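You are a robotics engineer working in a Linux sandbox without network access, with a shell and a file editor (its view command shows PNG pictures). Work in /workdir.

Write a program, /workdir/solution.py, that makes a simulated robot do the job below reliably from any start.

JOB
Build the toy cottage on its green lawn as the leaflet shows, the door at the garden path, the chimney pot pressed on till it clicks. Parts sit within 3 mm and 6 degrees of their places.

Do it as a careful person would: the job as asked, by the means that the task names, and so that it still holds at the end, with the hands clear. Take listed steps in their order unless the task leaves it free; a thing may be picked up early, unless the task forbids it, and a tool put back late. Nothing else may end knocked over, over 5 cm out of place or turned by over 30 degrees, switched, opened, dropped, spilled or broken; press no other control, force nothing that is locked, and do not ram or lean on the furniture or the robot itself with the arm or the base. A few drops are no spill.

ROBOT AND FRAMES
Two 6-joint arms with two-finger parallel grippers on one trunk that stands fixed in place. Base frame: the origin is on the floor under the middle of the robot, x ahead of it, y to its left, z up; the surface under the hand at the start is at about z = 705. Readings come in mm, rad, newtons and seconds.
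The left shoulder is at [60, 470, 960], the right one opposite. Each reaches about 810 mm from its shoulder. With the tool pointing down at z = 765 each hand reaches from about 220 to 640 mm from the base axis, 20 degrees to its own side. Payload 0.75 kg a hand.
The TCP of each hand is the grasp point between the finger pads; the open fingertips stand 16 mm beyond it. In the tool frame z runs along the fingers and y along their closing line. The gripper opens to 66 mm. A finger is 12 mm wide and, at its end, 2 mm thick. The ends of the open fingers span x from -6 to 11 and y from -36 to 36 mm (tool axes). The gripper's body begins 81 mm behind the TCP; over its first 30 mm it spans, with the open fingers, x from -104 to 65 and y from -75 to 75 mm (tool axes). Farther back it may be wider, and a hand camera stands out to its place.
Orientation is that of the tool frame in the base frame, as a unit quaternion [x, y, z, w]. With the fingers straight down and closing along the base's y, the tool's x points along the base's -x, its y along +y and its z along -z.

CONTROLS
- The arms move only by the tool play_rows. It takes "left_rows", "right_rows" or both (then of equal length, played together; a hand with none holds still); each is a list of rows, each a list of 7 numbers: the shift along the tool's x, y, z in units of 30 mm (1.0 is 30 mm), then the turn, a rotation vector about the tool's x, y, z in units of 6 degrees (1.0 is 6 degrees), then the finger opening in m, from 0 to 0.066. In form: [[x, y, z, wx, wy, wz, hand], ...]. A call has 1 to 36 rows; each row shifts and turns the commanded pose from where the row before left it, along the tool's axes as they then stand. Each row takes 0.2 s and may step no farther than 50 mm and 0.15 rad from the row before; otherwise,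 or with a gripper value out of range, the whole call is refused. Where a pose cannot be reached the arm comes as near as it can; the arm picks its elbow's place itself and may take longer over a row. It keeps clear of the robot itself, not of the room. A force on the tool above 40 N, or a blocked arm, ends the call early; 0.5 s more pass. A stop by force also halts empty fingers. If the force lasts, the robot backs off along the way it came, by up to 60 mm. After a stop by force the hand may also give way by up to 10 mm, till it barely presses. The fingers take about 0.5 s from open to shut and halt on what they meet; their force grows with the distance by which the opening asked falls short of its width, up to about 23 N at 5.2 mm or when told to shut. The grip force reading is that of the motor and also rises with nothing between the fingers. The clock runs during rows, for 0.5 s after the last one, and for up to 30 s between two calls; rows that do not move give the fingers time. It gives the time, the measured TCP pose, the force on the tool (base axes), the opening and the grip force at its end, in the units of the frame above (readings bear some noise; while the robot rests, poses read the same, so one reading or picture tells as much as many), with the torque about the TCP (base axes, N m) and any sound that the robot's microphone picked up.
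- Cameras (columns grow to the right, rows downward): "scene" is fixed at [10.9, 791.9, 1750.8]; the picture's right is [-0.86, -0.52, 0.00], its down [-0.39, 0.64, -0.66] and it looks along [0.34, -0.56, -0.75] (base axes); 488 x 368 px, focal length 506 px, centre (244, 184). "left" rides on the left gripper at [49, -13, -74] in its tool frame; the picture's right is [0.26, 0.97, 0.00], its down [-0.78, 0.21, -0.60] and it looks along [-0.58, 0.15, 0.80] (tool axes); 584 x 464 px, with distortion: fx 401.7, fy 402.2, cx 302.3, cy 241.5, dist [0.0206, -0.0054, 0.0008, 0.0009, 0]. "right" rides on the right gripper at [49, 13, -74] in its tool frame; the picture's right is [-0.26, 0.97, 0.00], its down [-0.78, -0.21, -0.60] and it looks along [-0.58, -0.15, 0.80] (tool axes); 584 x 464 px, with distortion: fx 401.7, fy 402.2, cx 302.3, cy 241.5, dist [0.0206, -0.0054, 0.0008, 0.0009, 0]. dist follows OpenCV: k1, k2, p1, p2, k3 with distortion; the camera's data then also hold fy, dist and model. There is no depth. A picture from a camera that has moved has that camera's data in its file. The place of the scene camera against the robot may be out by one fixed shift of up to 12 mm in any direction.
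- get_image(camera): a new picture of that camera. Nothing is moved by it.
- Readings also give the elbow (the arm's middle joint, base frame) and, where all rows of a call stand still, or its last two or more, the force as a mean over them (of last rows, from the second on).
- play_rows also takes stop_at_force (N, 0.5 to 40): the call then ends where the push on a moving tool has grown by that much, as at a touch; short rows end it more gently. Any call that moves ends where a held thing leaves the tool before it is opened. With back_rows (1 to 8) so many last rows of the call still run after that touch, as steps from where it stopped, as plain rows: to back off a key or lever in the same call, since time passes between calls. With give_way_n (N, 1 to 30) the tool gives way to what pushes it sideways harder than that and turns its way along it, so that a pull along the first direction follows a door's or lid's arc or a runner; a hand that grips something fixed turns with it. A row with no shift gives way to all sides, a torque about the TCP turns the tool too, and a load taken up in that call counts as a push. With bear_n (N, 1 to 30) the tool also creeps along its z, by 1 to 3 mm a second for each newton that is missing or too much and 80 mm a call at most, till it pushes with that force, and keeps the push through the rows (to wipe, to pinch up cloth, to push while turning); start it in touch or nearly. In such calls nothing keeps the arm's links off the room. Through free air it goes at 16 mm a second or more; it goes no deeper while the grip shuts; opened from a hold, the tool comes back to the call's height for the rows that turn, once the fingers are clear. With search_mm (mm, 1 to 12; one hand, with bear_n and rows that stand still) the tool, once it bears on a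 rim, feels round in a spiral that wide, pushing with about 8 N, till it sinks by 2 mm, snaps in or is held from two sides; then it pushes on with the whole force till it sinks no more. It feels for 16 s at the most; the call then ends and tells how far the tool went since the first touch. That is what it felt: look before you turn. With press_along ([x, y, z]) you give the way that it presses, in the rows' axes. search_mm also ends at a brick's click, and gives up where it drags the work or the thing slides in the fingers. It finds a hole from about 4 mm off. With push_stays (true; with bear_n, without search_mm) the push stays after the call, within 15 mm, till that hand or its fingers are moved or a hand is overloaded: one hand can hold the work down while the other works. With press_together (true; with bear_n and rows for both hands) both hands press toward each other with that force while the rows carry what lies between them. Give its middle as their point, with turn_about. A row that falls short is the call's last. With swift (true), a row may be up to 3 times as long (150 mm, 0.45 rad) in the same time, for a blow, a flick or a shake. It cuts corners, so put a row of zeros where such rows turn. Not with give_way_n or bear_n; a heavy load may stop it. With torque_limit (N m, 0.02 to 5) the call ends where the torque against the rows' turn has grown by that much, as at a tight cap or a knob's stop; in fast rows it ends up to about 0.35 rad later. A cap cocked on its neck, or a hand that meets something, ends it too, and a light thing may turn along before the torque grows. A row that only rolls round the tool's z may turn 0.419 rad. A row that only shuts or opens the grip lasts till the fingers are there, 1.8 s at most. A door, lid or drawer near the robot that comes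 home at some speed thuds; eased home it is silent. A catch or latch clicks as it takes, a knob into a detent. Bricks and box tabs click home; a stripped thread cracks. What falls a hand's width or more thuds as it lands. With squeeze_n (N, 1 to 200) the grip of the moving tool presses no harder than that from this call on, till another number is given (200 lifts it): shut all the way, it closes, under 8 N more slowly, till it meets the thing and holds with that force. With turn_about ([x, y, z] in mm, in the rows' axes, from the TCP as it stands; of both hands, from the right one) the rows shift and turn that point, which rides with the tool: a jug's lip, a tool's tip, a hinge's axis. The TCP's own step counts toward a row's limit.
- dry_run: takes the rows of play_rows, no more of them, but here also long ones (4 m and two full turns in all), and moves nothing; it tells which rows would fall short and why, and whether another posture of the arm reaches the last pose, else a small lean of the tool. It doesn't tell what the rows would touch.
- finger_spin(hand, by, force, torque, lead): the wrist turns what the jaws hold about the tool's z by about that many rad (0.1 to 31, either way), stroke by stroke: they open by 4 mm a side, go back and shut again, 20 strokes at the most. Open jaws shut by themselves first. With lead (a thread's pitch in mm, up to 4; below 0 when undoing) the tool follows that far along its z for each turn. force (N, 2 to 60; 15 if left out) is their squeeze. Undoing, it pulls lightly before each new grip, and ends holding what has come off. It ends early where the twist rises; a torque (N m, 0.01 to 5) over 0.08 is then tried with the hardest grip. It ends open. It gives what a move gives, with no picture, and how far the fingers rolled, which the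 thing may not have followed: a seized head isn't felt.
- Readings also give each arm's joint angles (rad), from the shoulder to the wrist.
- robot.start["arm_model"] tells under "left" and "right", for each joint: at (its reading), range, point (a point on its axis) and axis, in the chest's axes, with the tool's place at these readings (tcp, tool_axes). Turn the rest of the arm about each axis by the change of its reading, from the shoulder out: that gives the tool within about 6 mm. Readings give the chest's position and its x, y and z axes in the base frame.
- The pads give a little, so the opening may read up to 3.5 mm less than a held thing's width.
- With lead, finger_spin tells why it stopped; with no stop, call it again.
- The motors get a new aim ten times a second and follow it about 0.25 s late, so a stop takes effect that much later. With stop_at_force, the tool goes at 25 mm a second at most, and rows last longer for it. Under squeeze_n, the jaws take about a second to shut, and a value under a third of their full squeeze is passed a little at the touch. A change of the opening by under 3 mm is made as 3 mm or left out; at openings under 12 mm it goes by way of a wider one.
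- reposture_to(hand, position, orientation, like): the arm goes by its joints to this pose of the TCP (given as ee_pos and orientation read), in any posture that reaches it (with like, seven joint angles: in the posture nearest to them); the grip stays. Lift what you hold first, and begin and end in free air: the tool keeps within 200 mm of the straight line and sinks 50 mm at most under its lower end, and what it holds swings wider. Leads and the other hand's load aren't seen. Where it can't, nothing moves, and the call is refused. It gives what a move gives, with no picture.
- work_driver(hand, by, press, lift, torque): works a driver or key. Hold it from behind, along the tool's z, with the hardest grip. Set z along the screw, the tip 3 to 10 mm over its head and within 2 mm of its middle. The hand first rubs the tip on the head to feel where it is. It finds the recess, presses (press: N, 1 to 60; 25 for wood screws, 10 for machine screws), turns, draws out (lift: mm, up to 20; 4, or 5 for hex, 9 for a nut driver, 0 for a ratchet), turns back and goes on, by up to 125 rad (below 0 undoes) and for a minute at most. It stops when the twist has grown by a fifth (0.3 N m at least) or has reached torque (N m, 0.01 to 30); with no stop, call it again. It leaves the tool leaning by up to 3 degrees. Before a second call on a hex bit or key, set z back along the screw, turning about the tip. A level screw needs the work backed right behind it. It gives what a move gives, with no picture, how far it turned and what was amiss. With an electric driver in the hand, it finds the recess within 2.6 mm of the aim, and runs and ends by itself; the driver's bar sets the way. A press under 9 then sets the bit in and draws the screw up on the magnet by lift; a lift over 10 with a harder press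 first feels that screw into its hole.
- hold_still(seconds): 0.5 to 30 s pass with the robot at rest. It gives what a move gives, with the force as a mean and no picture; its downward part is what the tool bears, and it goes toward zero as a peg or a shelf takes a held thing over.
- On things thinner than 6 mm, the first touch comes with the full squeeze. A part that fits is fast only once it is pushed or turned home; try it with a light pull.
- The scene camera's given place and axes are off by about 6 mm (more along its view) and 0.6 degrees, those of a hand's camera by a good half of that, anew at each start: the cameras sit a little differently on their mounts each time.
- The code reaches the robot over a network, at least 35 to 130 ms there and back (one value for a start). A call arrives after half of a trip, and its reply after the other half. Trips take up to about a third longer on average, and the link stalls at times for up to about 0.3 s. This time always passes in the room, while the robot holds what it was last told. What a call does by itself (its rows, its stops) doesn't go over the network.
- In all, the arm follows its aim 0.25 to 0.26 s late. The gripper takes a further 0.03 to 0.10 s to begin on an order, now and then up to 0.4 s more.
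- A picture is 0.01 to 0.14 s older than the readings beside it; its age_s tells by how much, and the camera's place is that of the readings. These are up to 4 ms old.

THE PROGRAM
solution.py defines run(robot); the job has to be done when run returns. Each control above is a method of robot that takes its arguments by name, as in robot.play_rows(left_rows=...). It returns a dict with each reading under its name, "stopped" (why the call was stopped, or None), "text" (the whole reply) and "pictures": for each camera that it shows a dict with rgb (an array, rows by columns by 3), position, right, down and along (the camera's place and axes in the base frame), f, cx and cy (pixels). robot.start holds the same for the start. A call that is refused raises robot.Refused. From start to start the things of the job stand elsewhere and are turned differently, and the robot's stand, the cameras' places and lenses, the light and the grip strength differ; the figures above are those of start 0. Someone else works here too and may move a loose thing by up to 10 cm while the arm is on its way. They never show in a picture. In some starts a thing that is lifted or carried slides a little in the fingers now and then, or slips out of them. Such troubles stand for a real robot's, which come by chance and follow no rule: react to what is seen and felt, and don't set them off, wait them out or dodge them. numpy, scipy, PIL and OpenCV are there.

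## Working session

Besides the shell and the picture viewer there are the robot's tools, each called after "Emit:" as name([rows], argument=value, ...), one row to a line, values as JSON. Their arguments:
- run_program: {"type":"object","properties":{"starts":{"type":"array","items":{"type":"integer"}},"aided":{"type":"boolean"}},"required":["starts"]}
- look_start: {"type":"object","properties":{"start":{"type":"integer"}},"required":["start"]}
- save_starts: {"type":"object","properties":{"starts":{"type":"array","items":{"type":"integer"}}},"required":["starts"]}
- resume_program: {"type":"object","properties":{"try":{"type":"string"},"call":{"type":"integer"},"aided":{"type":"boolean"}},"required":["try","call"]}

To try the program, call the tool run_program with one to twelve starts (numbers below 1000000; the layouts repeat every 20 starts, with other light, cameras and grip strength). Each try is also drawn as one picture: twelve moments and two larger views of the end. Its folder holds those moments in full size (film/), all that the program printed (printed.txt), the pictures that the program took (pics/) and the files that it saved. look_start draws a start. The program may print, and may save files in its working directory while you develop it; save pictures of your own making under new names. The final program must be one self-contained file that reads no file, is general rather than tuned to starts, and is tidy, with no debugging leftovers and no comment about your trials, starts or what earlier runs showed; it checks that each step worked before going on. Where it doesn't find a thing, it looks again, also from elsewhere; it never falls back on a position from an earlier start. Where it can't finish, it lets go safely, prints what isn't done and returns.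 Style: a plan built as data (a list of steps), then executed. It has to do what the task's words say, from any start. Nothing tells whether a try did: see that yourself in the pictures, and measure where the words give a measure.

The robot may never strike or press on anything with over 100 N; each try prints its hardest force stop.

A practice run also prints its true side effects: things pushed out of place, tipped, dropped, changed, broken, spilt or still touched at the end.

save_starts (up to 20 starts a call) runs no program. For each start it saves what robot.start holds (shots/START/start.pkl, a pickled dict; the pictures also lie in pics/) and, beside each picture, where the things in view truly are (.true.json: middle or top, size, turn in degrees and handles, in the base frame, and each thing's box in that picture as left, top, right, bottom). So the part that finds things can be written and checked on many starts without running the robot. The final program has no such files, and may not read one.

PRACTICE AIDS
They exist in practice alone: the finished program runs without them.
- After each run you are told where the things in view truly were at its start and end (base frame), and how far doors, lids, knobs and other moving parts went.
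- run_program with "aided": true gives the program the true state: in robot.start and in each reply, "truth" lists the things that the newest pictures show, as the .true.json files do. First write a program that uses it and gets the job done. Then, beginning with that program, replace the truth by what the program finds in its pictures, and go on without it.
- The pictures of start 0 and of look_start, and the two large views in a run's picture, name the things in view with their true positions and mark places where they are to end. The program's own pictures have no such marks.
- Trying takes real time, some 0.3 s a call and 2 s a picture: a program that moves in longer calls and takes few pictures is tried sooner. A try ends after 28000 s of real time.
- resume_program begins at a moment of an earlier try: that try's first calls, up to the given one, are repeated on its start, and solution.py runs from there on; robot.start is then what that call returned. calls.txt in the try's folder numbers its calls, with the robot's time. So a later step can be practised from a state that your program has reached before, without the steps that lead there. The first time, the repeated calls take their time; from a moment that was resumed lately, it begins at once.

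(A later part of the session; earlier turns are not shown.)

```bash
cd /workdir && ls && wc -l src/*.py && cat build.sh && cat src/a_geometry.py src/b_colour.py
```

```text
aid.py
build.sh
camtrue.pkl
dev.py
dm.py
ex1.py
ex10.py
ex11.py
ex12.py
ex13.py
ex2.py
ex3.py
ex4.py
ex5.py
ex6.py
ex7.py
ex8.py
ex9.py
fake.py
fit.py
kin.py
layouts.pkl
lib.py
lib0.py
mont.py
old
pics
plot.py
runs
shapes0.py
shots
solution.py
src
start0
t1.py
t10.py
t11.py
t12.py
t13.py
t14.py
t15.py
t16.py
t17.py
t18.py
t19.py
t2.py
t20.py
t21.py
t22.py
t23.py
t24.py
t25.py
t26.py
t27.py
t3.py
t30.py
t31.py
t32.py
t4.py
t5.py
t6.py
t7.py
t8.py
t9.py
tr.sh
tracing.py
v
  201 src/a_geometry.py
  110 src/b_colour.py
  215 src/c_world.py
   82 src/c_z_search.py
   69 src/d_shapes.py
  207 src/e_arm.py
  265 src/f_rig.py
   80 src/g_parts.py
  112 src/g_z_planner.py
  303 src/h_job.py
 1644 total
#!/bin/bash
# usage: build.sh [experiment.py]  -> solution.py
cd /workdir; cat src/*.py > lib.py
if [ -n "$1" ]; then cat lib.py dev.py tracing.py aid.py $1 | grep -v '^from plot' > solution.py; else cp lib.py solution.py; fi
"""Builds the toy cottage with two soft arms, steered by their hand cameras.

One filter holds the poses of all parts and the calibration of both arms; each picture is matched,
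edge by edge, against solid models of the parts. One hand works while the other one watches.
Lengths are in mm; a pose is a 4 x 4 matrix; a twist is a shift followed by a rotation vector.
"""
import itertools
from collections import namedtuple
from contextlib import contextmanager

import cv2
import numpy as np
from scipy.spatial import ConvexHull
from scipy.spatial.transform import Rotation

UP = np.array([0.0, 0.0, 1.0])
DOWNWARD = np.diag([-1.0, 1.0, -1.0, 1.0])
DEG = np.pi / 180
TABLE = 705.0


class Trouble(Exception):
    """A step did not work."""


# ---------------------------------------------------------------- poses

def turn(vector):
    return cv2.Rodrigues(np.asarray(vector, float))[0]


def turn_vector(matrix):
    return Rotation.from_matrix(matrix).as_rotvec()


def pose(place=(0, 0, 0), rotation=None):
    result = np.eye(4)
    result[:3, 3] = place
    if rotation is not None:
        result[:3, :3] = rotation
    return result


def shift(x=0.0, y=0.0, z=0.0):
    return pose((x, y, z))


def spin(x=0.0, y=0.0, z=0.0):
    return pose(rotation=turn((x, y, z)))


def about_y(angle):
    return np.array([[np.cos(angle), 0, np.sin(angle)], [0, 1, 0], [-np.sin(angle), 0, np.cos(angle)]])


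def about_z(angle):
    return np.array([[np.cos(angle), -np.sin(angle), 0], [np.sin(angle), np.cos(angle), 0], [0, 0, 1]])


def inverse(frame):
    return pose(-frame[:3, :3].T @ frame[:3, 3], frame[:3, :3].T)


def apply(frame, points):
    return np.asarray(points, float) @ frame[:3, :3].T + frame[:3, 3]


def from_twist(twist):
    return pose(twist[:3], turn(twist[3:]))


def to_twist(frame):
    return np.r_[frame[:3, 3], turn_vector(frame[:3, :3])]


def adjoint(frame):
    """Maps a twist in the frame's own axes to one in its parent's."""
    result = np.zeros((6, 6))
    result[:3, :3] = result[3:, 3:] = frame[:3, :3]
    result[:3, 3:] = np.cross(frame[:3, 3], frame[:3, :3].T).T
    return result


def blend(first, second, share):
    step = turn_vector(second[:3, :3] @ first[:3, :3].T)
    return pose(first[:3, 3] + share * (second[:3, 3] - first[:3, 3]), turn(share * step) @ first[:3, :3])


def gap(first, second):
    """The distance and the angle between two poses."""
    twist = to_twist(inverse(first) @ second)
    return np.linalg.norm(twist[:3]), np.linalg.norm(twist[3:])


def yaw_of(frame):
    return np.arctan2(frame[1, 0], frame[0, 0])


def unit(vector):
    return vector / np.maximum(np.linalg.norm(vector, axis=-1, keepdims=True), 1e-12)


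# ---------------------------------------------------------------- shapes

class Solid:
    """A convex piece of one colour. Its outline is matched in pictures if it has a weight."""

    def __init__(self, points, colour, weight=1.0):
        self.points = np.asarray(points, float)
        self.colour, self.weight = colour, weight
        hull = ConvexHull(self.points)
        _, first, face = np.unique(np.round(hull.equations, 4) + 0.0, axis=0, return_index=True,
                                   return_inverse=True)
        self.planes = hull.equations[first]
        self.edges = [(*self.points[np.delete(hull.simplices[i], k)], hull.equations[i, :3], hull.equations[j, :3])
                      for i in range(len(face)) for k, j in enumerate(hull.neighbors[i])
                      if i < j and face[i] != face[j]]


class Shape:
    """Solids that move as one."""

    def __init__(self, solids):
        self.solids = solids
        self.planes = np.vstack([s.planes for s in solids])
        self.starts = np.cumsum([0] + [len(s.planes) for s in solids[:-1]])
        self.colours = np.array([COLOURS.index(s.colour) for s in solids])
        self.weights = np.array([s.weight for s in solids])
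        self.middles = np.array([s.points.mean(0) for s in solids])
        self.edges = np.array([e for s in solids for e in s.edges])
        self.owners = np.repeat(np.arange(len(solids)), [len(s.edges) for s in solids])
        self.points = np.vstack([s.points for s in solids])
        self.low, self.high = self.points.min(0), self.points.max(0)
        self.middle = (self.low + self.high) / 2
        self.radius = np.linalg.norm(self.points - self.middle, axis=1).max()
        beads = np.vstack([np.linspace(a, b, int(np.linalg.norm(b - a) / 4) + 2) for a, b in self.edges[:, :2]])
        self.beads = beads[np.unique(np.round(beads / 7), axis=0, return_index=True)[1]]

    def distances(self, points):
        """About how far each point lies outside the shape."""
        return np.maximum.reduceat(self.planes[:, :3] @ points.T + self.planes[:, 3:], self.starts).min(0)

    def distance(self, other, placed, enough):
        """About how far another shape, placed so in this one's frame, is from it. It tells no more than enough."""
        least = enough
        if np.linalg.norm(apply(placed, other.middle) - self.middle) < self.radius + other.radius + enough:
            for one, beads in ((self, apply(placed, other.beads)), (other, apply(inverse(placed), self.beads))):
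                beads = beads[((beads > one.low - enough) & (beads < one.high + enough)).all(1)]
                least = min(least, one.distances(beads).min()) if len(beads) else least
        return least

    def cast(self, origin, rays):
        """How far each unit ray goes before it meets the shape, and the colour that it meets."""
        far, colour = np.full(len(rays), np.inf), np.zeros(len(rays), int)
        to_middle = self.middle - origin
        near = np.flatnonzero(to_middle @ to_middle - np.maximum(rays @ to_middle, 0) ** 2 < self.radius ** 2)
        if len(near):
            slope = self.planes[:, :3] @ rays[near].T + 1e-12
            reach = -(self.planes[:, :3] @ origin + self.planes[:, 3])[:, None] / slope
            enter = np.maximum.reduceat(np.where(slope < 0, reach, -np.inf), self.starts)
            leave = np.minimum.reduceat(np.where(slope > 0, reach, np.inf), self.starts)
            enter[(enter > leave) | (enter < 1)] = np.inf
            far[near], colour[near] = enter.min(0), self.colours[enter.argmin(0)]
        return far, colour

    def outline(self, eye, angle):
        """Points on the solids' outlines, about that angle apart as seen from the eye.

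        Gives the points, the outward normals of their planes of sight, their colours and weights.
        """
        first, last, one, other = self.edges.transpose(1, 0, 2)
        sight = first - eye
        keep = ((sight * one).sum(1) * (sight * other).sum(1) < 0) & (self.weights[self.owners] > 0)
        first, last, owners = first[keep], last[keep], self.owners[keep]
        normals = unit(np.cross(first - eye, last - first))
        normals *= -np.sign(((self.middles[owners] - eye) * normals).sum(1))[:, None]
        span = np.linalg.norm(unit(first - eye) - unit(last - eye), axis=1) / angle
        counts = np.maximum(np.round(span), 1).astype(int)
        edge = np.repeat(np.arange(len(counts)), counts)
        share = (np.arange(len(edge)) - np.repeat(np.cumsum(counts) - counts, counts) + 0.5) / counts[edge]
        points = first[edge] + share[:, None] * (last - first)[edge]
        weights = self.weights[owners] * np.minimum(span / counts, 1)
        return points, normals[edge], self.colours[owners][edge], weights[edge]


def box(xs, ys, zs):
    return np.array(list(itertools.product(xs, ys, zs)), float)


def disc(radius, heights, x=0.0, y=0.0, sides=24):
    angles = np.arange(sides) * 2 * np.pi / sides
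    radius = radius * 2 / (1 + np.cos(np.pi / sides))
    return np.array([(x + radius * np.cos(a), y + radius * np.sin(a), z) for a in angles for z in heights])


def rounded(half_x, half_y, radius, heights):
    return np.vstack([disc(radius, heights, x * (half_x - radius), y * (half_y - radius), 20)
                      for x, y in CORNERS])


CORNERS = ((1, 1), (-1, 1), (-1, -1), (1, -1))


# ---------------------------------------------------------------- colours

# For each colour: its means of log(R/G), log(B/G) and log(brightness / that of the wood around),
# and their spreads.
COLOUR_MODEL = {
    "wood": [((0.10, -0.50, -0.05), (0.07, 0.09, 0.30)), ((0.20, -0.45, 0.0), (0.07, 0.09, 0.25)),
             ((0.24, -0.62, -0.6), (0.08, 0.12, 0.30))],
    "green": [((-0.50, -0.85, -0.2), (0.13, 0.15, 0.35)), ((-0.55, -1.1, -1.0), (0.16, 0.25, 0.5)),
              ((-0.35, -0.6, 0.0), (0.08, 0.15, 0.3))],
    "brown": [((0.45, -0.55, -0.75), (0.11, 0.15, 0.35)), ((0.35, -0.32, -0.35), (0.08, 0.10, 0.25)),
              ((0.5, -0.6, -1.4), (0.16, 0.2, 0.4))],
    "white": [((0.02, -0.13, 0.2), (0.07, 0.10, 0.25)), ((0.10, -0.22, -0.15), (0.07, 0.08, 0.2))],
    "black": [((0.0, -0.12, -1.1), (0.08, 0.14, 0.45))],
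    "blue": [((-0.65, 0.42, -0.5), (0.25, 0.15, 0.4)), ((-0.25, 0.2, -0.4), (0.15, 0.12, 0.4))],
    "yellow": [((0.2, -1.3, 0.0), (0.08, 0.28, 0.35))],
    "red": [((1.0, -0.18, -0.45), (0.2, 0.13, 0.35)), ((0.5, -0.05, 0.1), (0.17, 0.08, 0.3))],
    "orange": [((0.55, -1.1, -0.1), (0.11, 0.25, 0.4))],
    "other": [((0.0, -0.4, -0.4), (1.2, 1.2, 1.5))],
}
COLOURS = list(COLOUR_MODEL)
COLOUR_LOW, COLOUR_HIGH, COLOUR_BINS = np.array([-1.4, -2.2, -2.4]), np.array([1.6, 1.0, 1.2]), (100, 80, 24)


def colour_table():
    """The chance of each colour, over a grid of colour features."""
    grid = np.stack(np.meshgrid(*[low + (np.arange(n) + 0.5) * (high - low) / n for low, high, n
                                  in zip(COLOUR_LOW, COLOUR_HIGH, COLOUR_BINS)], indexing="ij"), -1)
    table = np.stack([np.mean([(1 + (((grid - mean) / spread) ** 2).sum(-1) / 8) ** -5.5 / np.prod(spread)
                               for mean, spread in modes], 0) for modes in COLOUR_MODEL.values()], -1)
    return (table / table.sum(-1, keepdims=True)).reshape(-1, len(COLOURS)).astype(np.float32)


COLOUR_TABLE = colour_table()


def colour_features(rgb):
    logs = np.log(np.maximum(rgb, 0) + 3)
    return np.stack([logs[..., 0] - logs[..., 1], logs[..., 2] - logs[..., 1],
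                     np.log(np.maximum(rgb, 0) @ np.float32([0.4, 0.45, 0.15]) + 3)], -1)


class Picture:
    """An undistorted picture with the means to read colours and edges from it."""

    def __init__(self, data):
        self.rgb = np.asarray(data["rgb"], np.float32)
        self.focal = np.array([data["f"], data.get("fy", data["f"])])
        self.centre = np.array([data["cx"], data["cy"]])
        self.size = np.array(self.rgb.shape[1::-1])
        if "dist" in data:
            lens = np.array([[self.focal[0], 0, self.centre[0]], [0, self.focal[1], self.centre[1]], [0, 0, 1]])
            maps = cv2.initUndistortRectifyMap(lens, np.asarray(data["dist"], float), None, lens,
                                               tuple(map(int, self.size)), cv2.CV_32FC1)
            self.rgb = cv2.remap(self.rgb, *maps, cv2.INTER_CUBIC, borderMode=cv2.BORDER_REPLICATE)
        axes = np.column_stack([data["right"], data["down"], data["along"]])
        self.given = pose(data["position"], Rotation.from_matrix(axes).as_matrix())
        self.smooth = cv2.GaussianBlur(self.rgb, (0, 0), 1.2)
        self.tint = np.array([0.0, 0.0, 4.6])

    def wood_tint(self):
        """How the features of the table's wood differ from their usual values, if the picture shows enough of it."""
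        features = colour_features(self.smooth[::6, ::6])
        rays = self.rays(6 * np.indices(features.shape[:2])[::-1].transpose(1, 2, 0)) @ self.given[:3, :3].T
        ground = self.given[:3, 3] + rays * (TABLE - self.given[2, 3]) / np.minimum(rays[..., 2:], -1e-3)
        wood = features[(np.abs(ground[..., :2] - (480, 0)) < (220, 560)).all(-1)
                        & (np.abs(features[..., :2] - (0.13, -0.525)) < (0.23, 0.325)).all(-1)]
        if len(wood) < 400:
            return None
        return np.median(wood[wood[:, 2] > np.percentile(wood[:, 2], 90) - 0.7], 0) - (0.12, -0.43, -0.05)

    def cells(self, rgb):
        """The rows of the colour table for these RGB values."""
        cell = (colour_features(rgb) - self.tint - COLOUR_LOW) / (COLOUR_HIGH - COLOUR_LOW) * COLOUR_BINS
        return np.ravel_multi_index(tuple(np.moveaxis(cell.astype(int), -1, 0)), COLOUR_BINS, mode="clip")

    def chances(self):
        return COLOUR_TABLE[self.cells(self.smooth)]

    def project(self, points):
        return points[..., :2] / np.maximum(points[..., 2:], 1e-3) * self.focal + self.centre

    def rays(self, pixels):
        flat = (np.asarray(pixels, float) - self.centre) / self.focal
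        return unit(np.concatenate([flat, np.ones_like(flat[..., :1])], -1))

    def holds(self, pixels, margin=6):
        return ((pixels > margin) & (pixels < self.size - 1 - margin)).all(-1)

    def find_edges(self, pixels, normals, inner, outer, reach, keep=3):
        """For each outline point, the offsets along its normal of the edges that suit it best, and how well."""
        steps = np.arange(-reach - 4, reach + 5)
        lines = pixels[:, None] + steps[:, None] * normals[:, None]
        along = normals[:, None, ::-1] * (1, -1)
        profile = np.mean([cv2.remap(self.rgb, (lines + k * along).astype(np.float32), None, cv2.INTER_LINEAR,
                                     borderMode=cv2.BORDER_REPLICATE) for k in (-2, -1, 0, 1, 2)], 0)
        calm = cv2.GaussianBlur(profile, (5, 1), 0.8)
        slope = np.linalg.norm(calm[:, 2:] - calm[:, :-2], axis=2)
        before, here, after = slope[:, 2:-4], slope[:, 3:-3], slope[:, 4:-2]
        offsets = steps[4:-4] + np.clip((before - after) / (2 * (before - 2 * here + after) - 1e-6), -0.5, 0.5)
        cells = self.cells(cv2.blur(profile, (3, 1)))
        inside, outside = cells[:, 1:-7], cells[:, 7:-1]
        own = COLOUR_TABLE[inside, inner[:, None]] - COLOUR_TABLE[outside, inner[:, None]]
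        behind = COLOUR_TABLE[outside, outer[:, None]] - COLOUR_TABLE[inside, outer[:, None]]
        suits = np.clip(own, 0, 1) ** 0.5 * (0.7 + 0.3 * np.clip(behind, -1, 1))
        contrast = here / (calm[:, 4:-4].mean(2) + 15)
        suits *= np.clip(contrast / 0.12 - 0.3, 0, 1) * (here >= before) * (here > after) * self.holds(lines[:, 4:-4], 4)
        best = np.argsort(-suits, axis=1)[:, :keep]
        return np.take_along_axis(offsets, best, 1), np.take_along_axis(suits, best, 1)
```

```bash
cd /workdir && cat src/c_world.py src/c_z_search.py
```

```text
# ---------------------------------------------------------------- what is known of the room

Outline = namedtuple("Outline", "pixels normals inner outer weights blur per_twist owners")
Match = namedtuple("Match", "share count")


def spreads(across, upward, tilt, yaw):
    """The uncertainty of a pose, from mm and degrees."""
    return np.array([across, across, upward, tilt * DEG, tilt * DEG, yaw * DEG])


class Body:
    """A rigid thing whose pose on its parent is known with some uncertainty."""

    def __init__(self, world, name, parent, local, spread, shape=None):
        self.world, self.name, self.parent, self.local, self.shape = world, name, parent, local, shape
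        self.slot = world.add(self, spread)

    def root(self):
        return self if self.parent is None else self.parent.root()

    def placed(self):
        return self.local if self.parent is None else self.parent.placed() @ self.local

    def response(self):
        """The twist of the body, in the base frame, for each unit of error in the world's state."""
        result = np.zeros((6, len(self.world.covariance))) if self.parent is None else self.parent.response()
        result[:, self.slot] += adjoint(self.placed())
        return result

    def correct(self, error):
        self.local = self.local @ from_twist(error)

    def loosen(self, spread, about=np.eye(4)):
        """Allows for the body having moved by about that much, in the given frame on it."""
        moved = adjoint(about) * spread
        self.world.covariance[self.slot, self.slot] += moved @ moved.T

    def put(self, parent, local, spread, about=np.eye(4)):
        """Replaces what is known of the body."""
        self.parent, self.local = parent, local
        self.world.covariance[self.slot] = 0
        self.world.covariance[:, self.slot] = 0
        self.loosen(spread, about)

    def hang_on(self, parent):
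        """Lets the body ride on another one from now on, where it is."""
        placed = self.placed()
        change = np.eye(len(self.world.covariance))
        change[self.slot] = adjoint(inverse(placed)) @ (self.response() - (parent.response() if parent else 0))
        self.world.covariance = change @ self.world.covariance @ change.T
        self.parent, self.local = parent, inverse(parent.placed()) @ placed if parent else placed

    def tie(self, other, about, target, spread):
        """Takes in that a frame on the body lies at the target, a pose that rides on the other body."""
        back = inverse(self.placed() @ about)
        response = self.response() - (other.response() if other else 0)
        self.world.measure(adjoint(back) @ response, to_twist(back @ target), spread)

    def doubt(self, other, about=np.eye(4)):
        """The standard deviations of the pose of a frame on the body, relative to another body."""
        response = adjoint(inverse(self.placed() @ about)) @ (self.response() - other.response())
        return np.sqrt(np.maximum(np.diag(response @ self.world.covariance @ response.T), 0))


class World:
    """A Kalman filter over all bodies, corrected by the outlines that pictures show."""

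    POINT_SPACING = 5.0
    POINTS_ALIKE = 8.0

    def __init__(self):
        self.bodies = []
        self.covariance = np.zeros((0, 0))
        self.random = np.random.default_rng(0)

    def add(self, body, spread):
        size = len(self.covariance)
        slot = slice(size, size + len(spread))
        self.covariance = np.pad(self.covariance, (0, len(spread)))
        self.covariance[slot, slot] = np.diag(np.square(spread))
        self.bodies.append(body)
        return slot

    def snapshot(self):
        return [(body.parent, body.local) for body in self.bodies], self.covariance.copy()

    def restore(self, snapshot):
        for body, (parent, local) in zip(self.bodies, snapshot[0]):
            body.parent, body.local = parent, local
        self.covariance = snapshot[1].copy()

    def correct(self, error):
        for body in self.bodies:
            body.correct(error[body.slot])

    def measure(self, response, residual, spread):
        """Takes in a linear measurement of the state's error."""
        cross = self.covariance @ response.T
        gain = cross @ np.linalg.inv(response @ cross + np.diag(np.square(spread)))
        self.correct(gain @ residual)
        self.covariance = self.covariance - gain @ cross.T

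    def cast(self, origin, rays, without=()):
        far, colour = np.full(len(rays), np.inf), np.zeros(len(rays), int)
        for body in self.bodies:
            if body.shape and body not in without:
                back = inverse(body.placed())
                its_far, its_colour = body.shape.cast(apply(back, origin), rays @ back[:3, :3].T)
                colour = np.where(its_far < far, its_colour, colour)
                far = np.minimum(far, its_far)
        return far, colour

    def outline(self, picture, camera, bodies, without=()):
        """The points of the bodies' outlines at which the picture should show a change of colour."""
        view = camera.placed()
        eye, axes = view[:3, 3], view[:3, :3]
        pieces = []
        for number, body in enumerate(bodies):
            placed = body.placed()
            points, normals, colours, weights = body.shape.outline(apply(inverse(placed), eye),
                                                                   self.POINT_SPACING / picture.focal[0])
            pieces.append(((apply(placed, points) - eye) @ axes, normals @ placed[:3, :3].T @ axes, colours,
                           weights, np.full(len(points), number)))
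        points, normals, inner, weights, owners = map(np.concatenate, zip(*pieces))
        pixels, normals = picture.project(points), unit(normals[:, :2])
        keep = np.flatnonzero((points[:, 2] > 15) & picture.holds(pixels))
        sides = np.vstack([pixels[keep] + side * normals[keep] for side in (-0.02, -2.0, 2.5)])
        far, colour = (a.reshape(3, -1) for a in self.cast(eye, picture.rays(sides) @ axes.T, without))
        distance = np.linalg.norm(points[keep], axis=1)
        seen = ((far[0] > distance - 1.5) & (colour[0] == inner[keep]) & (colour[1] == inner[keep])
                & (colour[2] != inner[keep]) & (far[2] > distance - 10))
        keep, outer = keep[seen], colour[2][seen]
        points, normals, owners = points[keep], normals[keep], owners[keep]
        depth = points[:, 2:]
        pull = normals * picture.focal / depth
        pull = np.hstack([pull, -(pull * points[:, :2]).sum(1, keepdims=True) / depth]) @ axes.T
        per_twist = np.hstack([pull, np.cross(points @ axes.T + eye, pull)])
        blur = np.hypot(0.45, 0.15 * picture.focal[0] / depth[:, 0])
        return Outline(pixels[keep], normals, inner[keep], outer, weights[keep], blur, per_twist, owners)

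    def response(self, outline, camera, bodies):
        """How many pixels each point of the outline moves for each unit of error in the state."""
        result, of_camera = np.zeros((len(outline.owners), len(self.covariance))), camera.response()
        for number, body in enumerate(bodies):
            result[outline.owners == number] = outline.per_twist[outline.owners == number] @ (body.response() - of_camera)
        return result

    def insight(self, picture, camera, bodies, frame):
        """For each body, the information on its twist in this frame that a picture would give."""
        outline = self.outline(picture, camera, bodies)
        rows = outline.per_twist @ adjoint(frame) * (np.sqrt(outline.weights / self.POINTS_ALIKE) / outline.blur)[:, None]
        return np.array([rows[outline.owners == k].T @ rows[outline.owners == k] for k in range(len(bodies))])

    def match(self, picture, camera, bodies, without=()):
        """Corrects the state by a picture, and tells for each body how well its outline fits."""
        before = self.snapshot()
        values, vectors = np.linalg.eigh(self.covariance)
        root = vectors * np.sqrt(np.maximum(values, 0))
        state = np.zeros(len(root))
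        for reach in (1.0, 0.25, 0.0):
            outline = self.outline(picture, camera, bodies, without)
            if len(outline.pixels) < 8:
                self.restore(before)
                return {body: Match(0.0, 0.0) for body in bodies}
            response = self.response(outline, camera, bodies) @ root
            doubt = reach * np.minimum(np.linalg.norm(response, axis=1), 25)
            offsets, suits = picture.find_edges(outline.pixels, outline.normals, outline.inner, outline.outer,
                                                int(2.5 * np.percentile(doubt, 95)) + 4)
            offsets = offsets + (response @ state)[:, None]
            state, information = self.settle(outline, response, offsets, suits, doubt, state, reach == 1.0)
            self.restore(before)
            self.correct(root @ state)
        self.covariance = root @ np.linalg.solve(np.eye(len(root)) + information, root.T)
        near = np.abs(offsets - (response @ state)[:, None]) < 1.0 + outline.blur[:, None]
        fits = (near & (suits > 0.2)).any(1) * outline.weights
        self.debug = (outline, fits, state)
        counts = [outline.weights[outline.owners == k].sum() for k in range(len(bodies))]
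        return {body: Match(fits[outline.owners == k].sum() / max(counts[k], 1e-6), counts[k])
                for k, body in enumerate(bodies)}

    def settle(self, outline, response, offsets, suits, doubt, state, widely):
        """The whitened state that best lays the outline on the edges found, and the information gained."""
        values, vectors = np.linalg.eigh(response.T @ response)
        basis = vectors[:, values > 0.5]
        reduced = response @ basis
        offsets = offsets - (response @ state - reduced @ (basis.T @ state))[:, None]
        weights = outline.weights / self.POINTS_ALIKE

        def likeness(guess, width):
            return suits * np.exp(-0.5 * ((offsets - (guess @ reduced.T)[..., None]) / width[:, None]) ** 2)

        def score(guess, width):
            return np.log(0.08 + likeness(guess, width).sum(-1)) @ weights - 0.5 * (guess ** 2).sum(-1)

        guesses = [basis.T @ state]
        if widely and np.percentile(doubt, 90) > 2.5:
            draws = self.random.normal(size=(400, basis.shape[1]))
            order = np.argsort(-score(draws, np.hypot(1.0, 0.4 * doubt)) - 0.4 * (draws ** 2).sum(1))
            guesses += list(draws[order[:7]])
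        results = []
        for number, guess in enumerate(guesses):
            for share in (1.0, 0.7, 0.5, 0.35, 0.25, 0.17, 0.1, 0.05, 0.0, 0.0, 0.0)[2 if number else 0:]:
                width = np.hypot(1.6 * outline.blur, share * doubt)
                like = likeness(guess, width)
                like /= 0.08 + like.sum(1, keepdims=True)
                strength = weights * (1.6 / width) ** 2
                information = (reduced.T * (strength * like.sum(1))) @ reduced
                guess = np.linalg.solve(np.eye(len(guess)) + information,
                                        reduced.T @ (strength * (like * offsets).sum(1)))
            results.append((score(guess, width), guess, information))
        _, guess, information = max(results, key=lambda result: result[0])
        return basis @ guess, basis @ information @ basis.T


Find = namedtuple("Find", "score placed")


class Search:
    """Finds where a shape would explain those colours of a picture that nothing known explains."""

    STRIDE = 2

    def __init__(self, world, picture, camera, without):
        self.picture, self.view = picture, camera.placed()
        self.eye = self.view[:3, 3]
        chances = picture.chances()[::self.STRIDE, ::self.STRIDE]
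        pixels = np.indices(chances.shape[:2])[::-1].reshape(2, -1).T * self.STRIDE
        far, colour = world.cast(self.eye, self.rays(pixels), without)
        known = (np.isfinite(far) & (colour != COLOURS.index("wood"))).reshape(chances.shape[:2])
        self.open = ~known * (1 - chances[..., COLOURS.index("black")])
        self.chances = chances * ~known[..., None]

    def rays(self, pixels):
        return self.picture.rays(pixels) @ self.view[:3, :3].T

    def pixels(self, points):
        return self.picture.project((points - self.eye) @ self.view[:3, :3])

    def seeds(self, colour, height):
        """Points at that height, behind the patches of the colour, the largest first."""
        patches = cv2.morphologyEx(np.uint8(self.chances[..., colour] > 0.5), cv2.MORPH_OPEN, np.ones((2, 2)))
        _, _, stats, middles = cv2.connectedComponentsWithStats(patches)
        rays = self.rays(middles[1:][np.argsort(-stats[1:, cv2.CC_STAT_AREA])] * self.STRIDE)
        rays = rays[rays[:, 2] < -0.2]
        return self.eye + rays * (height - self.eye[2]) / rays[:, 2:]

    def template(self, shape, placed, key):
        """Points that sample the shape's picture and a rim around it, their colours, and what each counts for."""
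        corners = self.pixels(apply(placed, shape.points))
        pitch = min(np.sqrt(np.prod(np.ptp(corners, axis=0) + 4) / 500), max(5.0, np.ptp(corners, axis=0).max() / 70))
        grid = np.stack(np.meshgrid(*map(np.arange, corners.min(0) - 2 * pitch, corners.max(0) + 3 * pitch,
                                         [pitch] * 2)), -1)
        rays, back = self.rays(grid.reshape(-1, 2)), inverse(placed)
        far, colours = shape.cast(apply(back, self.eye), rays @ back[:3, :3].T)
        inside = np.isfinite(far)
        used = cv2.dilate(np.uint8(inside.reshape(grid.shape[:2])), np.ones((3, 3))).ravel() > 0
        far = np.where(inside, far, np.linalg.norm(apply(placed, shape.middle) - self.eye))
        colours = np.where(inside, colours, key)
        counts = np.where(inside, 1.0, -0.7) / np.sqrt(np.bincount(colours, inside)[colours] + 1)
        return (self.eye + rays * far[:, None])[used], colours[used], counts[used] / max(counts[inside].sum(), 1)

    def slide(self, shape, placed, key, span, blurred=None):
        """The best fit among level shifts of up to the span. On a blurred picture only the inside counts."""
        points, colours, counts = self.template(shape, placed, key)
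        steps = np.linspace(-span, span, 5 if blurred is None else 9)
        shifts = box(steps, steps, (0,))
        pixels = self.pixels(points + shifts[:, None])
        shown = self.picture.holds(pixels, 1)
        columns, rows = np.moveaxis((pixels / self.STRIDE + 0.5).astype(int) * shown[..., None], -1, 0)
        areas = np.maximum(counts, 0)
        if blurred is None:
            scores = shown * self.chances[rows, columns, colours] @ counts - 0.2 * shown * self.open[rows, columns] @ areas
        else:
            scores = shown * blurred[rows, columns, colours] @ areas
        return Find(scores.max(), pose(shifts[scores.argmax()]) @ placed)

    def places(self, shape, colour, rest, turns, allowed):
        """The best fits, the very best first. The shape lies as at rest, but shifted and turned."""
        key = COLOURS.index(colour)
        anchor = apply(rest, shape.middles[shape.colours == key].mean(0))
        span, rough, found = 0.4 * shape.radius, [], []
        blurred = cv2.GaussianBlur(self.chances, (0, 0),
                                   span / 8 * self.picture.focal[0] / (self.eye[2] - anchor[2]) / self.STRIDE)
        for seed in [seed for seed in self.seeds(key, anchor[2]) if allowed(seed)][:6]:
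            fits = [self.slide(shape, pose(seed, about_z(yaw)) @ pose(-anchor) @ rest, key, span, blurred)
                    for yaw in np.arange(0, 360 / turns, 15) * DEG]
            rough += sorted(fits, key=lambda fit: -fit.score)[:3]
        for fit in sorted(rough, key=lambda fit: -fit.score)[:9]:
            for step in (1 / 4, 1 / 8, 1 / 20):
                middle = pose(apply(fit.placed, shape.middle))
                fit = max((self.slide(shape, middle @ spin(z=way * step * 26 * DEG) @ inverse(middle) @ fit.placed, key,
                                      step * span) for way in (-1, 0, 1)), key=lambda fit: fit.score)
            found.append(fit)
        return sorted(found, key=lambda fit: -fit.score)
```

```bash
cd /workdir && cat src/d_shapes.py src/e_arm.py
```

```text
# ---------------------------------------------------------------- the parts and the hands

SOCKET_DEPTH, POST_HEIGHT, PANEL_HEIGHT, CHIMNEY_HEIGHT, TRAY_FLOOR = 16.0, 99.0, 75.0, 73.3, 6.0
POST_SLOTS = [shift(95, y, TRAY_FLOOR) for y in (-78, -26, 26, 78)]
PANEL_SLOTS = [shift(-45, y, TRAY_FLOOR) for y in (-81, -27, 27, 81)]


def tray_shape(holders=()):
    rims = [box((-150, 150), (way * 122, way * 130), (0, 14)) for way in (1, -1)]
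    rims += [box((way * 142, way * 150), (-130, 130), (0, 14)) for way in (1, -1)]
    floor = box((-150, 150), (-130, 130), (0, TRAY_FLOOR))
    return Shape([Solid(points, "wood", 0) for points in (floor, *rims, *holders)])


def rack_shape():
    return tray_shape([box((72, 118), (-106, 106), (TRAY_FLOOR, 22))]
                      + [apply(slot, box((-25, 25), (-9, 9), (0, 13))) for slot in PANEL_SLOTS])


def lawn_shape():
    paint = (0, 0.05)
    daisies = ((72.6, -71.6), (42, -68.1), (-44.1, -71.6), (-76.8, -68.3))
    return Shape([Solid(rounded(95, 85, 12, (-22, 0)), "green", 0.5),
                  Solid(box((-42, 42), (-34, 34), paint), "wood"),
                  Solid(box((-15.5, 15.5), (-84.3, -34), paint), "white")]
                 + [Solid(disc(4.3, paint, x, y, 12), "white") for x, y in daisies])


def post_shape(half=10.0, groove=3.0, core=5.0, bevel=1.8):
    bar = np.vstack([box((groove, half), (groove, half), (bevel, POST_HEIGHT - bevel)),
                     box((groove + bevel, half - bevel), (groove + bevel, half - bevel), (0, POST_HEIGHT))])
    return Shape([Solid(box((-core, core), (-core, core), (0, POST_HEIGHT)), "brown")]
                 + [Solid(bar * (x, y, 1), "brown") for x, y in CORNERS])


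def panel_shape(length, colour):
    return Shape([Solid(box((-length / 2, length / 2), (-2.5, 2.5), (0, PANEL_HEIGHT)), colour)])


def roof_shape(half=82.0, wide=64.9, ridge=57.3, eave=9.6, thick=4.5, stack=13.85, top=73.3, peg=2.75, tip=82.0, bx=78.5, by=60.5, bz=8.0, gx=70.0):
    inward = thick * unit(np.array([0, eave - ridge, -wide]))
    slope = np.vstack([box((-half, half), (0,), (ridge, ridge - thick)), box((-half, half), (wide,), (eave,)),
                       box((-half, half), (wide,), (eave,)) + inward])
    gable = np.vstack([box((-gx, gx), (0,), (ridge - thick,)), box((-gx, gx), (-by + 2, by - 2), (bz,))])
    return Shape([Solid(slope, "red"), Solid(slope * (1, -1, 1), "red"), Solid(gable, "white", 0),
                  Solid(box((-bx, bx), (-by, by), (0, bz)), "wood", 0),
                  Solid(box((-stack, stack), (-stack, stack), (30, top)), "white"),
                  Solid(np.vstack([disc(peg, (top, tip - 1.5), sides=12), disc(peg - 1.4, (tip,), sides=12)]), "wood", 0.5)])


def pot_shape(body=8.9, rim=10.0, neck=20.0, top=24.0, bevel=0.5):
    return Shape([Solid(np.vstack([disc(body - bevel, (0,)), disc(body, (bevel, neck))]), "orange"),
                  Solid(np.vstack([disc(rim - bevel, (neck, top)), disc(rim, (neck + bevel, top - bevel))]), "orange")])


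def finger_shape(side):
    root = box((-17.0, 18.8), (4.6, 21.9), (-30,))
    blade = np.vstack([box((-0.5, 9.5), (0, 1.7), (16.1,)), root])
    heel = np.vstack([root + (0, 0, 0.5), box((-24, 28), (7, 28), (-48, -56)), box((-18, 20), (8, 28), (-80,))])
    return Shape([Solid(blade * (1, side, 1), "black"), Solid(heel * (1, side, 1), "black", 0)])


def palm_shape():
    block = [(x, y, z) for x, z in ((-90, -92), (-106, -112), (-66, -137), (-50, -112)) for y in (-23, 23)]
    return Shape([Solid(points, "black", 0) for points in (
        box((-16, 24), (-73, 73), (-78, -105)), block, box((-55, 24), (-22, 22), (-105, -140)),
        box((-28, 28), (-28, 28), (-140, -200)), box((24, 66), (-35, 35), (-66, -111)))])


# ---------------------------------------------------------------- the arms

class Chain:
    """The joints of one arm: waist, shoulder, elbow, forearm roll, wrist pitch and wrist roll."""

    JOINTS = [0, 1, 3, 4, 5, 6]
    THICKNESS = 42.0

    def __init__(self, model, chest):
        self.signs = np.where([1, 0, 0, 1, 0, 1], -np.sign(model["axis"][0][2]), 1)
        points, angles = np.array(model["point"])[self.JOINTS], self.own(model["at"])
        self.limits = np.array(model["range"])[self.JOINTS]
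        self.shoulder = points[1] + chest
        upper = about_z(angles[0]) @ (points[2] - points[1])
        self.bend = np.arctan2(upper[0], upper[2]) - angles[1]
        self.upper, self.fore, self.hand = np.linalg.norm([upper, points[4] - points[2], model["tcp"] - points[4]],
                                                          axis=1)

    def own(self, readings):
        """The six joint angles, counted the same way on both arms."""
        return np.array(readings)[self.JOINTS] * self.signs

    def links(self, angles):
        """The tool's pose, and a point on the axis of each joint and that axis."""
        waist = about_z(-angles[0])
        fore = waist @ about_y(angles[1] + angles[2])
        hand = fore @ about_z(-angles[3]) @ about_y(angles[4])
        elbow = self.shoulder + self.upper * (waist @ about_y(angles[1] + self.bend))[:, 2]
        wrist = elbow + self.fore * fore[:, 2]
        return (pose(wrist + self.hand * hand[:, 2], hand @ about_z(-angles[5])),
                np.array([self.shoulder, self.shoulder, elbow, wrist, wrist, wrist]),
                np.array([-UP, waist[:, 1], waist[:, 1], -fore[:, 2], hand[:, 1], -hand[:, 2]]))

    def tool(self, angles):
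        return self.links(angles)[0]

    def beads(self, angles):
        """Points along the upper arm and the forearm."""
        _, points, _ = self.links(angles)
        return np.vstack([np.linspace(points[1], points[2], 4)[2:], np.linspace(points[2], points[3], 7)[1:]])

    def rates(self, angles, frame):
        """The twist of the hand, in this frame, for a turn of each joint."""
        _, points, axes = self.links(angles)
        return adjoint(inverse(frame)) @ np.hstack([np.cross(points, axes), axes]).T

    def stretch(self, tool):
        """By how much the arm could be longer than it has to be for this pose of the tool."""
        return self.upper + self.fore - np.linalg.norm(tool[:3, 3] - self.hand * tool[:3, 2] - self.shoulder)

    def postures(self, tool):
        """The joint angles for a pose of the tool, with the wrist bent one way and the other."""
        wrist = tool[:3, 3] - self.hand * tool[:3, 2] - self.shoulder
        span = min(np.linalg.norm(wrist), self.upper + self.fore - 1e-6)
        slope, waist = np.arctan2(np.hypot(*wrist[:2]), wrist[2]), -np.arctan2(wrist[1], wrist[0])
        upper, fore = (np.arccos(np.clip((span ** 2 + a ** 2 - b ** 2) / (2 * span * a), -1, 1))
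                       for a, b in ((self.upper, self.fore), (self.fore, self.upper)))
        shoulder = slope - upper - self.bend
        rest = (about_z(-waist) @ about_y(slope + fore)).T @ tool[:3, :3]
        return np.array([(waist, shoulder, slope + fore - shoulder, -np.arctan2(way * rest[1, 2], way * rest[0, 2]),
                          way * np.arccos(np.clip(rest[2, 2], -1, 1)), -np.arctan2(way * rest[2, 1], -way * rest[2, 0]))
                         for way in (1, -1)])

    def nearest(self, tool, angles):
        postures = angles + (self.postures(tool) - angles + np.pi) % (2 * np.pi) - np.pi
        return postures[np.abs(postures - angles).sum(1).argmin()]

    def slack(self, angles):
        """The least distance of a joint from its limits."""
        return min((angles - self.limits[:, 0]).min(), (self.limits[:, 1] - angles).min())

    def awkwardness(self, angles):
        """Grows near a straight elbow, a straight wrist and the joints' limits, and with a twisted forearm."""
        straight = max(0.0, 1 - self.stretch(self.tool(angles)) / 40)
        return (2 * straight ** 2 + 2 * max(0.0, 1 - abs(angles[4]) / 0.6) ** 2
                + 2 * max(0.0, 1 - self.slack(angles) / 0.35) ** 2 + 0.25 * angles[3] ** 2 + 0.3 * (angles[4] < 0))

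    def loads(self, angles):
        """About how hard the arm's weight turns each joint, as a share of the most."""
        tool, points, axes = self.links(angles)
        weights = np.array([points[2], points[3], tool[:3, 3] - 110 * tool[:3, 2] - 8 * tool[:3, 0]])
        borne = np.array([[1, 1, 1], [1, 1, 1], [0, 1, 1], [0, 0, 1], [0, 0, 1], [0, 0, 1]])
        levers = (np.cross(weights - points[:, None], -UP) * axes[:, None]).sum(2)
        return (levers * borne).sum(1) / (1, 1500, 700, 90, 90, 90)


class Arm(Body):
    """One arm, as the pose of its tool. Its state is the error of its joint readings.

    That error has a fixed part, a part that grows with the load, and a part that wanders as the joints move.
    """

    FIXED = np.array([15, 20, 20, 45, 25, 25]) * 1e-3
    LOADED = np.array([0, 12, 12, 12, 12, 0]) * 1e-3
    WANDERING = np.array([2.5, 2.5, 2.5, 4, 4, 4]) * 1e-3
    WANDERING_SPAN = 0.4
    LAG = np.array([[2, -3, 0, 3, 1, 3], [-2, -5, -5, -3, -4, -3]]) * 1e-3
    LAG_LOADED = np.array([[0, -2, 0, -3, -3, 0], [0, -48, -6, -3, -3, 0]]) * 1e-3
    COMPLIANCE = np.array([4.5, 3.5, 2.5, 6, 4, 6]) * 1e-6

    def __init__(self, world, side, start):
        super().__init__(world, side, None, np.zeros(18), np.r_[self.FIXED, self.LOADED, self.WANDERING], palm_shape())
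        self.chain = Chain(start["arm_model"][side], np.array(start["chest position"]))
        self.angles = self.chain.own(start[f"{side}_joint angles"])
        self.opening, self.squeeze, self.force = 0.0, 0.0, np.zeros(3)
        self.tints = []
        self.picture = self.develop(start["pictures"][side])
        self.mounts = [inverse(self.reported(start)) @ self.picture.given]
        self.camera = Body(world, "camera", self, self.mounts[0], np.r_[2.5, 2.5, 3.5, np.full(3, 0.4 * DEG)])
        self.fingers = [Body(world, "finger", self, np.eye(4), spreads(0.1, 0.1, 0.05, 0.05), finger_shape(way))
                        for way in (1, -1)]
        self.read(start)
        self.aim, self.asked = self.angles, 66.0
        self.learnt = np.zeros((2, 6))
        self.held = None

    def develop(self, data):
        """Makes a picture ready. The first few ones tell the camera's colour cast and brightness."""
        picture = Picture(data)
        tint = picture.wood_tint() if len(self.tints) < 5 else None
        if tint is not None:
            self.tints.append(tint)
        if self.tints:
            picture.tint = np.median(self.tints, 0)
        return picture

    def reported(self, reply):
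        return pose(reply[f"{self.name}_ee_pos"], Rotation.from_quat(reply[f"{self.name}_orientation"]).as_matrix())

    def read(self, reply):
        angles = self.chain.own(reply[f"{self.name}_joint angles"])
        tool = self.chain.tool(angles)
        weights = 1 / np.repeat([0.12, 1.1e-3], 3)
        rates = self.chain.rates(angles, tool) * weights[:, None]
        miss = to_twist(inverse(tool) @ self.reported(reply)) * weights
        self.note(angles + np.linalg.solve(rates.T @ rates + np.eye(6) / 0.6e-3 ** 2, rates.T @ miss))
        opening = reply[f"{self.name}_opening"]
        for way, finger in zip((1, -1), self.fingers):
            finger.local = shift(y=way * (opening - self.opening) / 2) @ finger.local
        self.opening, self.squeeze = opening, reply[f"{self.name}_gripper_force"]
        self.force = np.array(reply[f"{self.name}_ft_force"])

    def expose(self, data):
        """Takes in a new picture, whose camera place tells where the joints have crept since the last reading."""
        self.picture = self.develop(data)
        self.mounts.append(inverse(self.chain.tool(self.angles)) @ self.picture.given)
        first = self.mounts[0]
        mount = first @ from_twist(np.median([to_twist(inverse(first) @ mount) for mount in self.mounts[-15:]], 0))
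        self.note(self.chain.nearest(self.picture.given @ inverse(mount), self.angles))

    def note(self, angles):
        """Takes in a new reading of the joints."""
        kept = np.exp(-np.linalg.norm(angles - self.angles) / self.WANDERING_SPAN)
        slot = slice(self.slot.start + 12, self.slot.stop)
        self.world.covariance[slot] *= kept
        self.world.covariance[:, slot] *= kept
        self.world.covariance[slot, slot] += np.diag((1 - kept ** 2) * self.WANDERING ** 2)
        self.local = self.local * np.repeat([1, 1, kept], 6)
        self.angles, self.load = angles, self.chain.loads(angles)

    def pieces(self, opening):
        """The shapes of the hand at this opening, each with its pose on the tool and the room that it wants."""
        return [(self.shape, np.eye(4), 4.0)] + [(finger.shape, shift(y=way * opening / 2), 0.0)
                                                 for way, finger in zip((1, -1), self.fingers)]

    def true_angles(self):
        return self.angles + self.local[:6] + self.local[6:12] * self.load + self.local[12:]

    def error_at(self, angles):
        """What the true angles will exceed the readings by, in about this posture."""
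        kept = np.exp(-np.linalg.norm(angles - self.true_angles()) / self.WANDERING_SPAN)
        return self.local[:6] + self.local[6:12] * self.chain.loads(angles) + kept * self.local[12:]

    @contextmanager
    def imagined(self, posture):
        """Has the arm stand in this posture, in thought."""
        angles = self.angles
        self.angles = angles + posture - self.true_angles()
        try:
            yield
        finally:
            self.angles = angles

    def postures(self, tool):
        """The postures that give this pose of the tool and leave the joints room, each with its awkwardness."""
        if self.chain.stretch(tool) < 8:
            return []
        return [(posture, self.chain.awkwardness(posture)) for posture in self.chain.postures(tool)
                if self.chain.slack(posture) > 0.1 and abs(posture[4]) > 0.25]

    def lags(self, angles):
        """How far the command has to lie beyond a joint to move it forward, and to move it back."""
        return self.LAG + self.LAG_LOADED * self.chain.loads(angles) + self.learnt

    def placed(self):
        return self.chain.tool(self.true_angles())

    def response(self):
        twists = self.chain.rates(self.true_angles(), np.eye(4))
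        result = np.zeros((6, len(self.world.covariance)))
        result[:, self.slot] = np.hstack([twists, twists * self.load, twists])
        return result

    def correct(self, error):
        self.local = self.local + error
```

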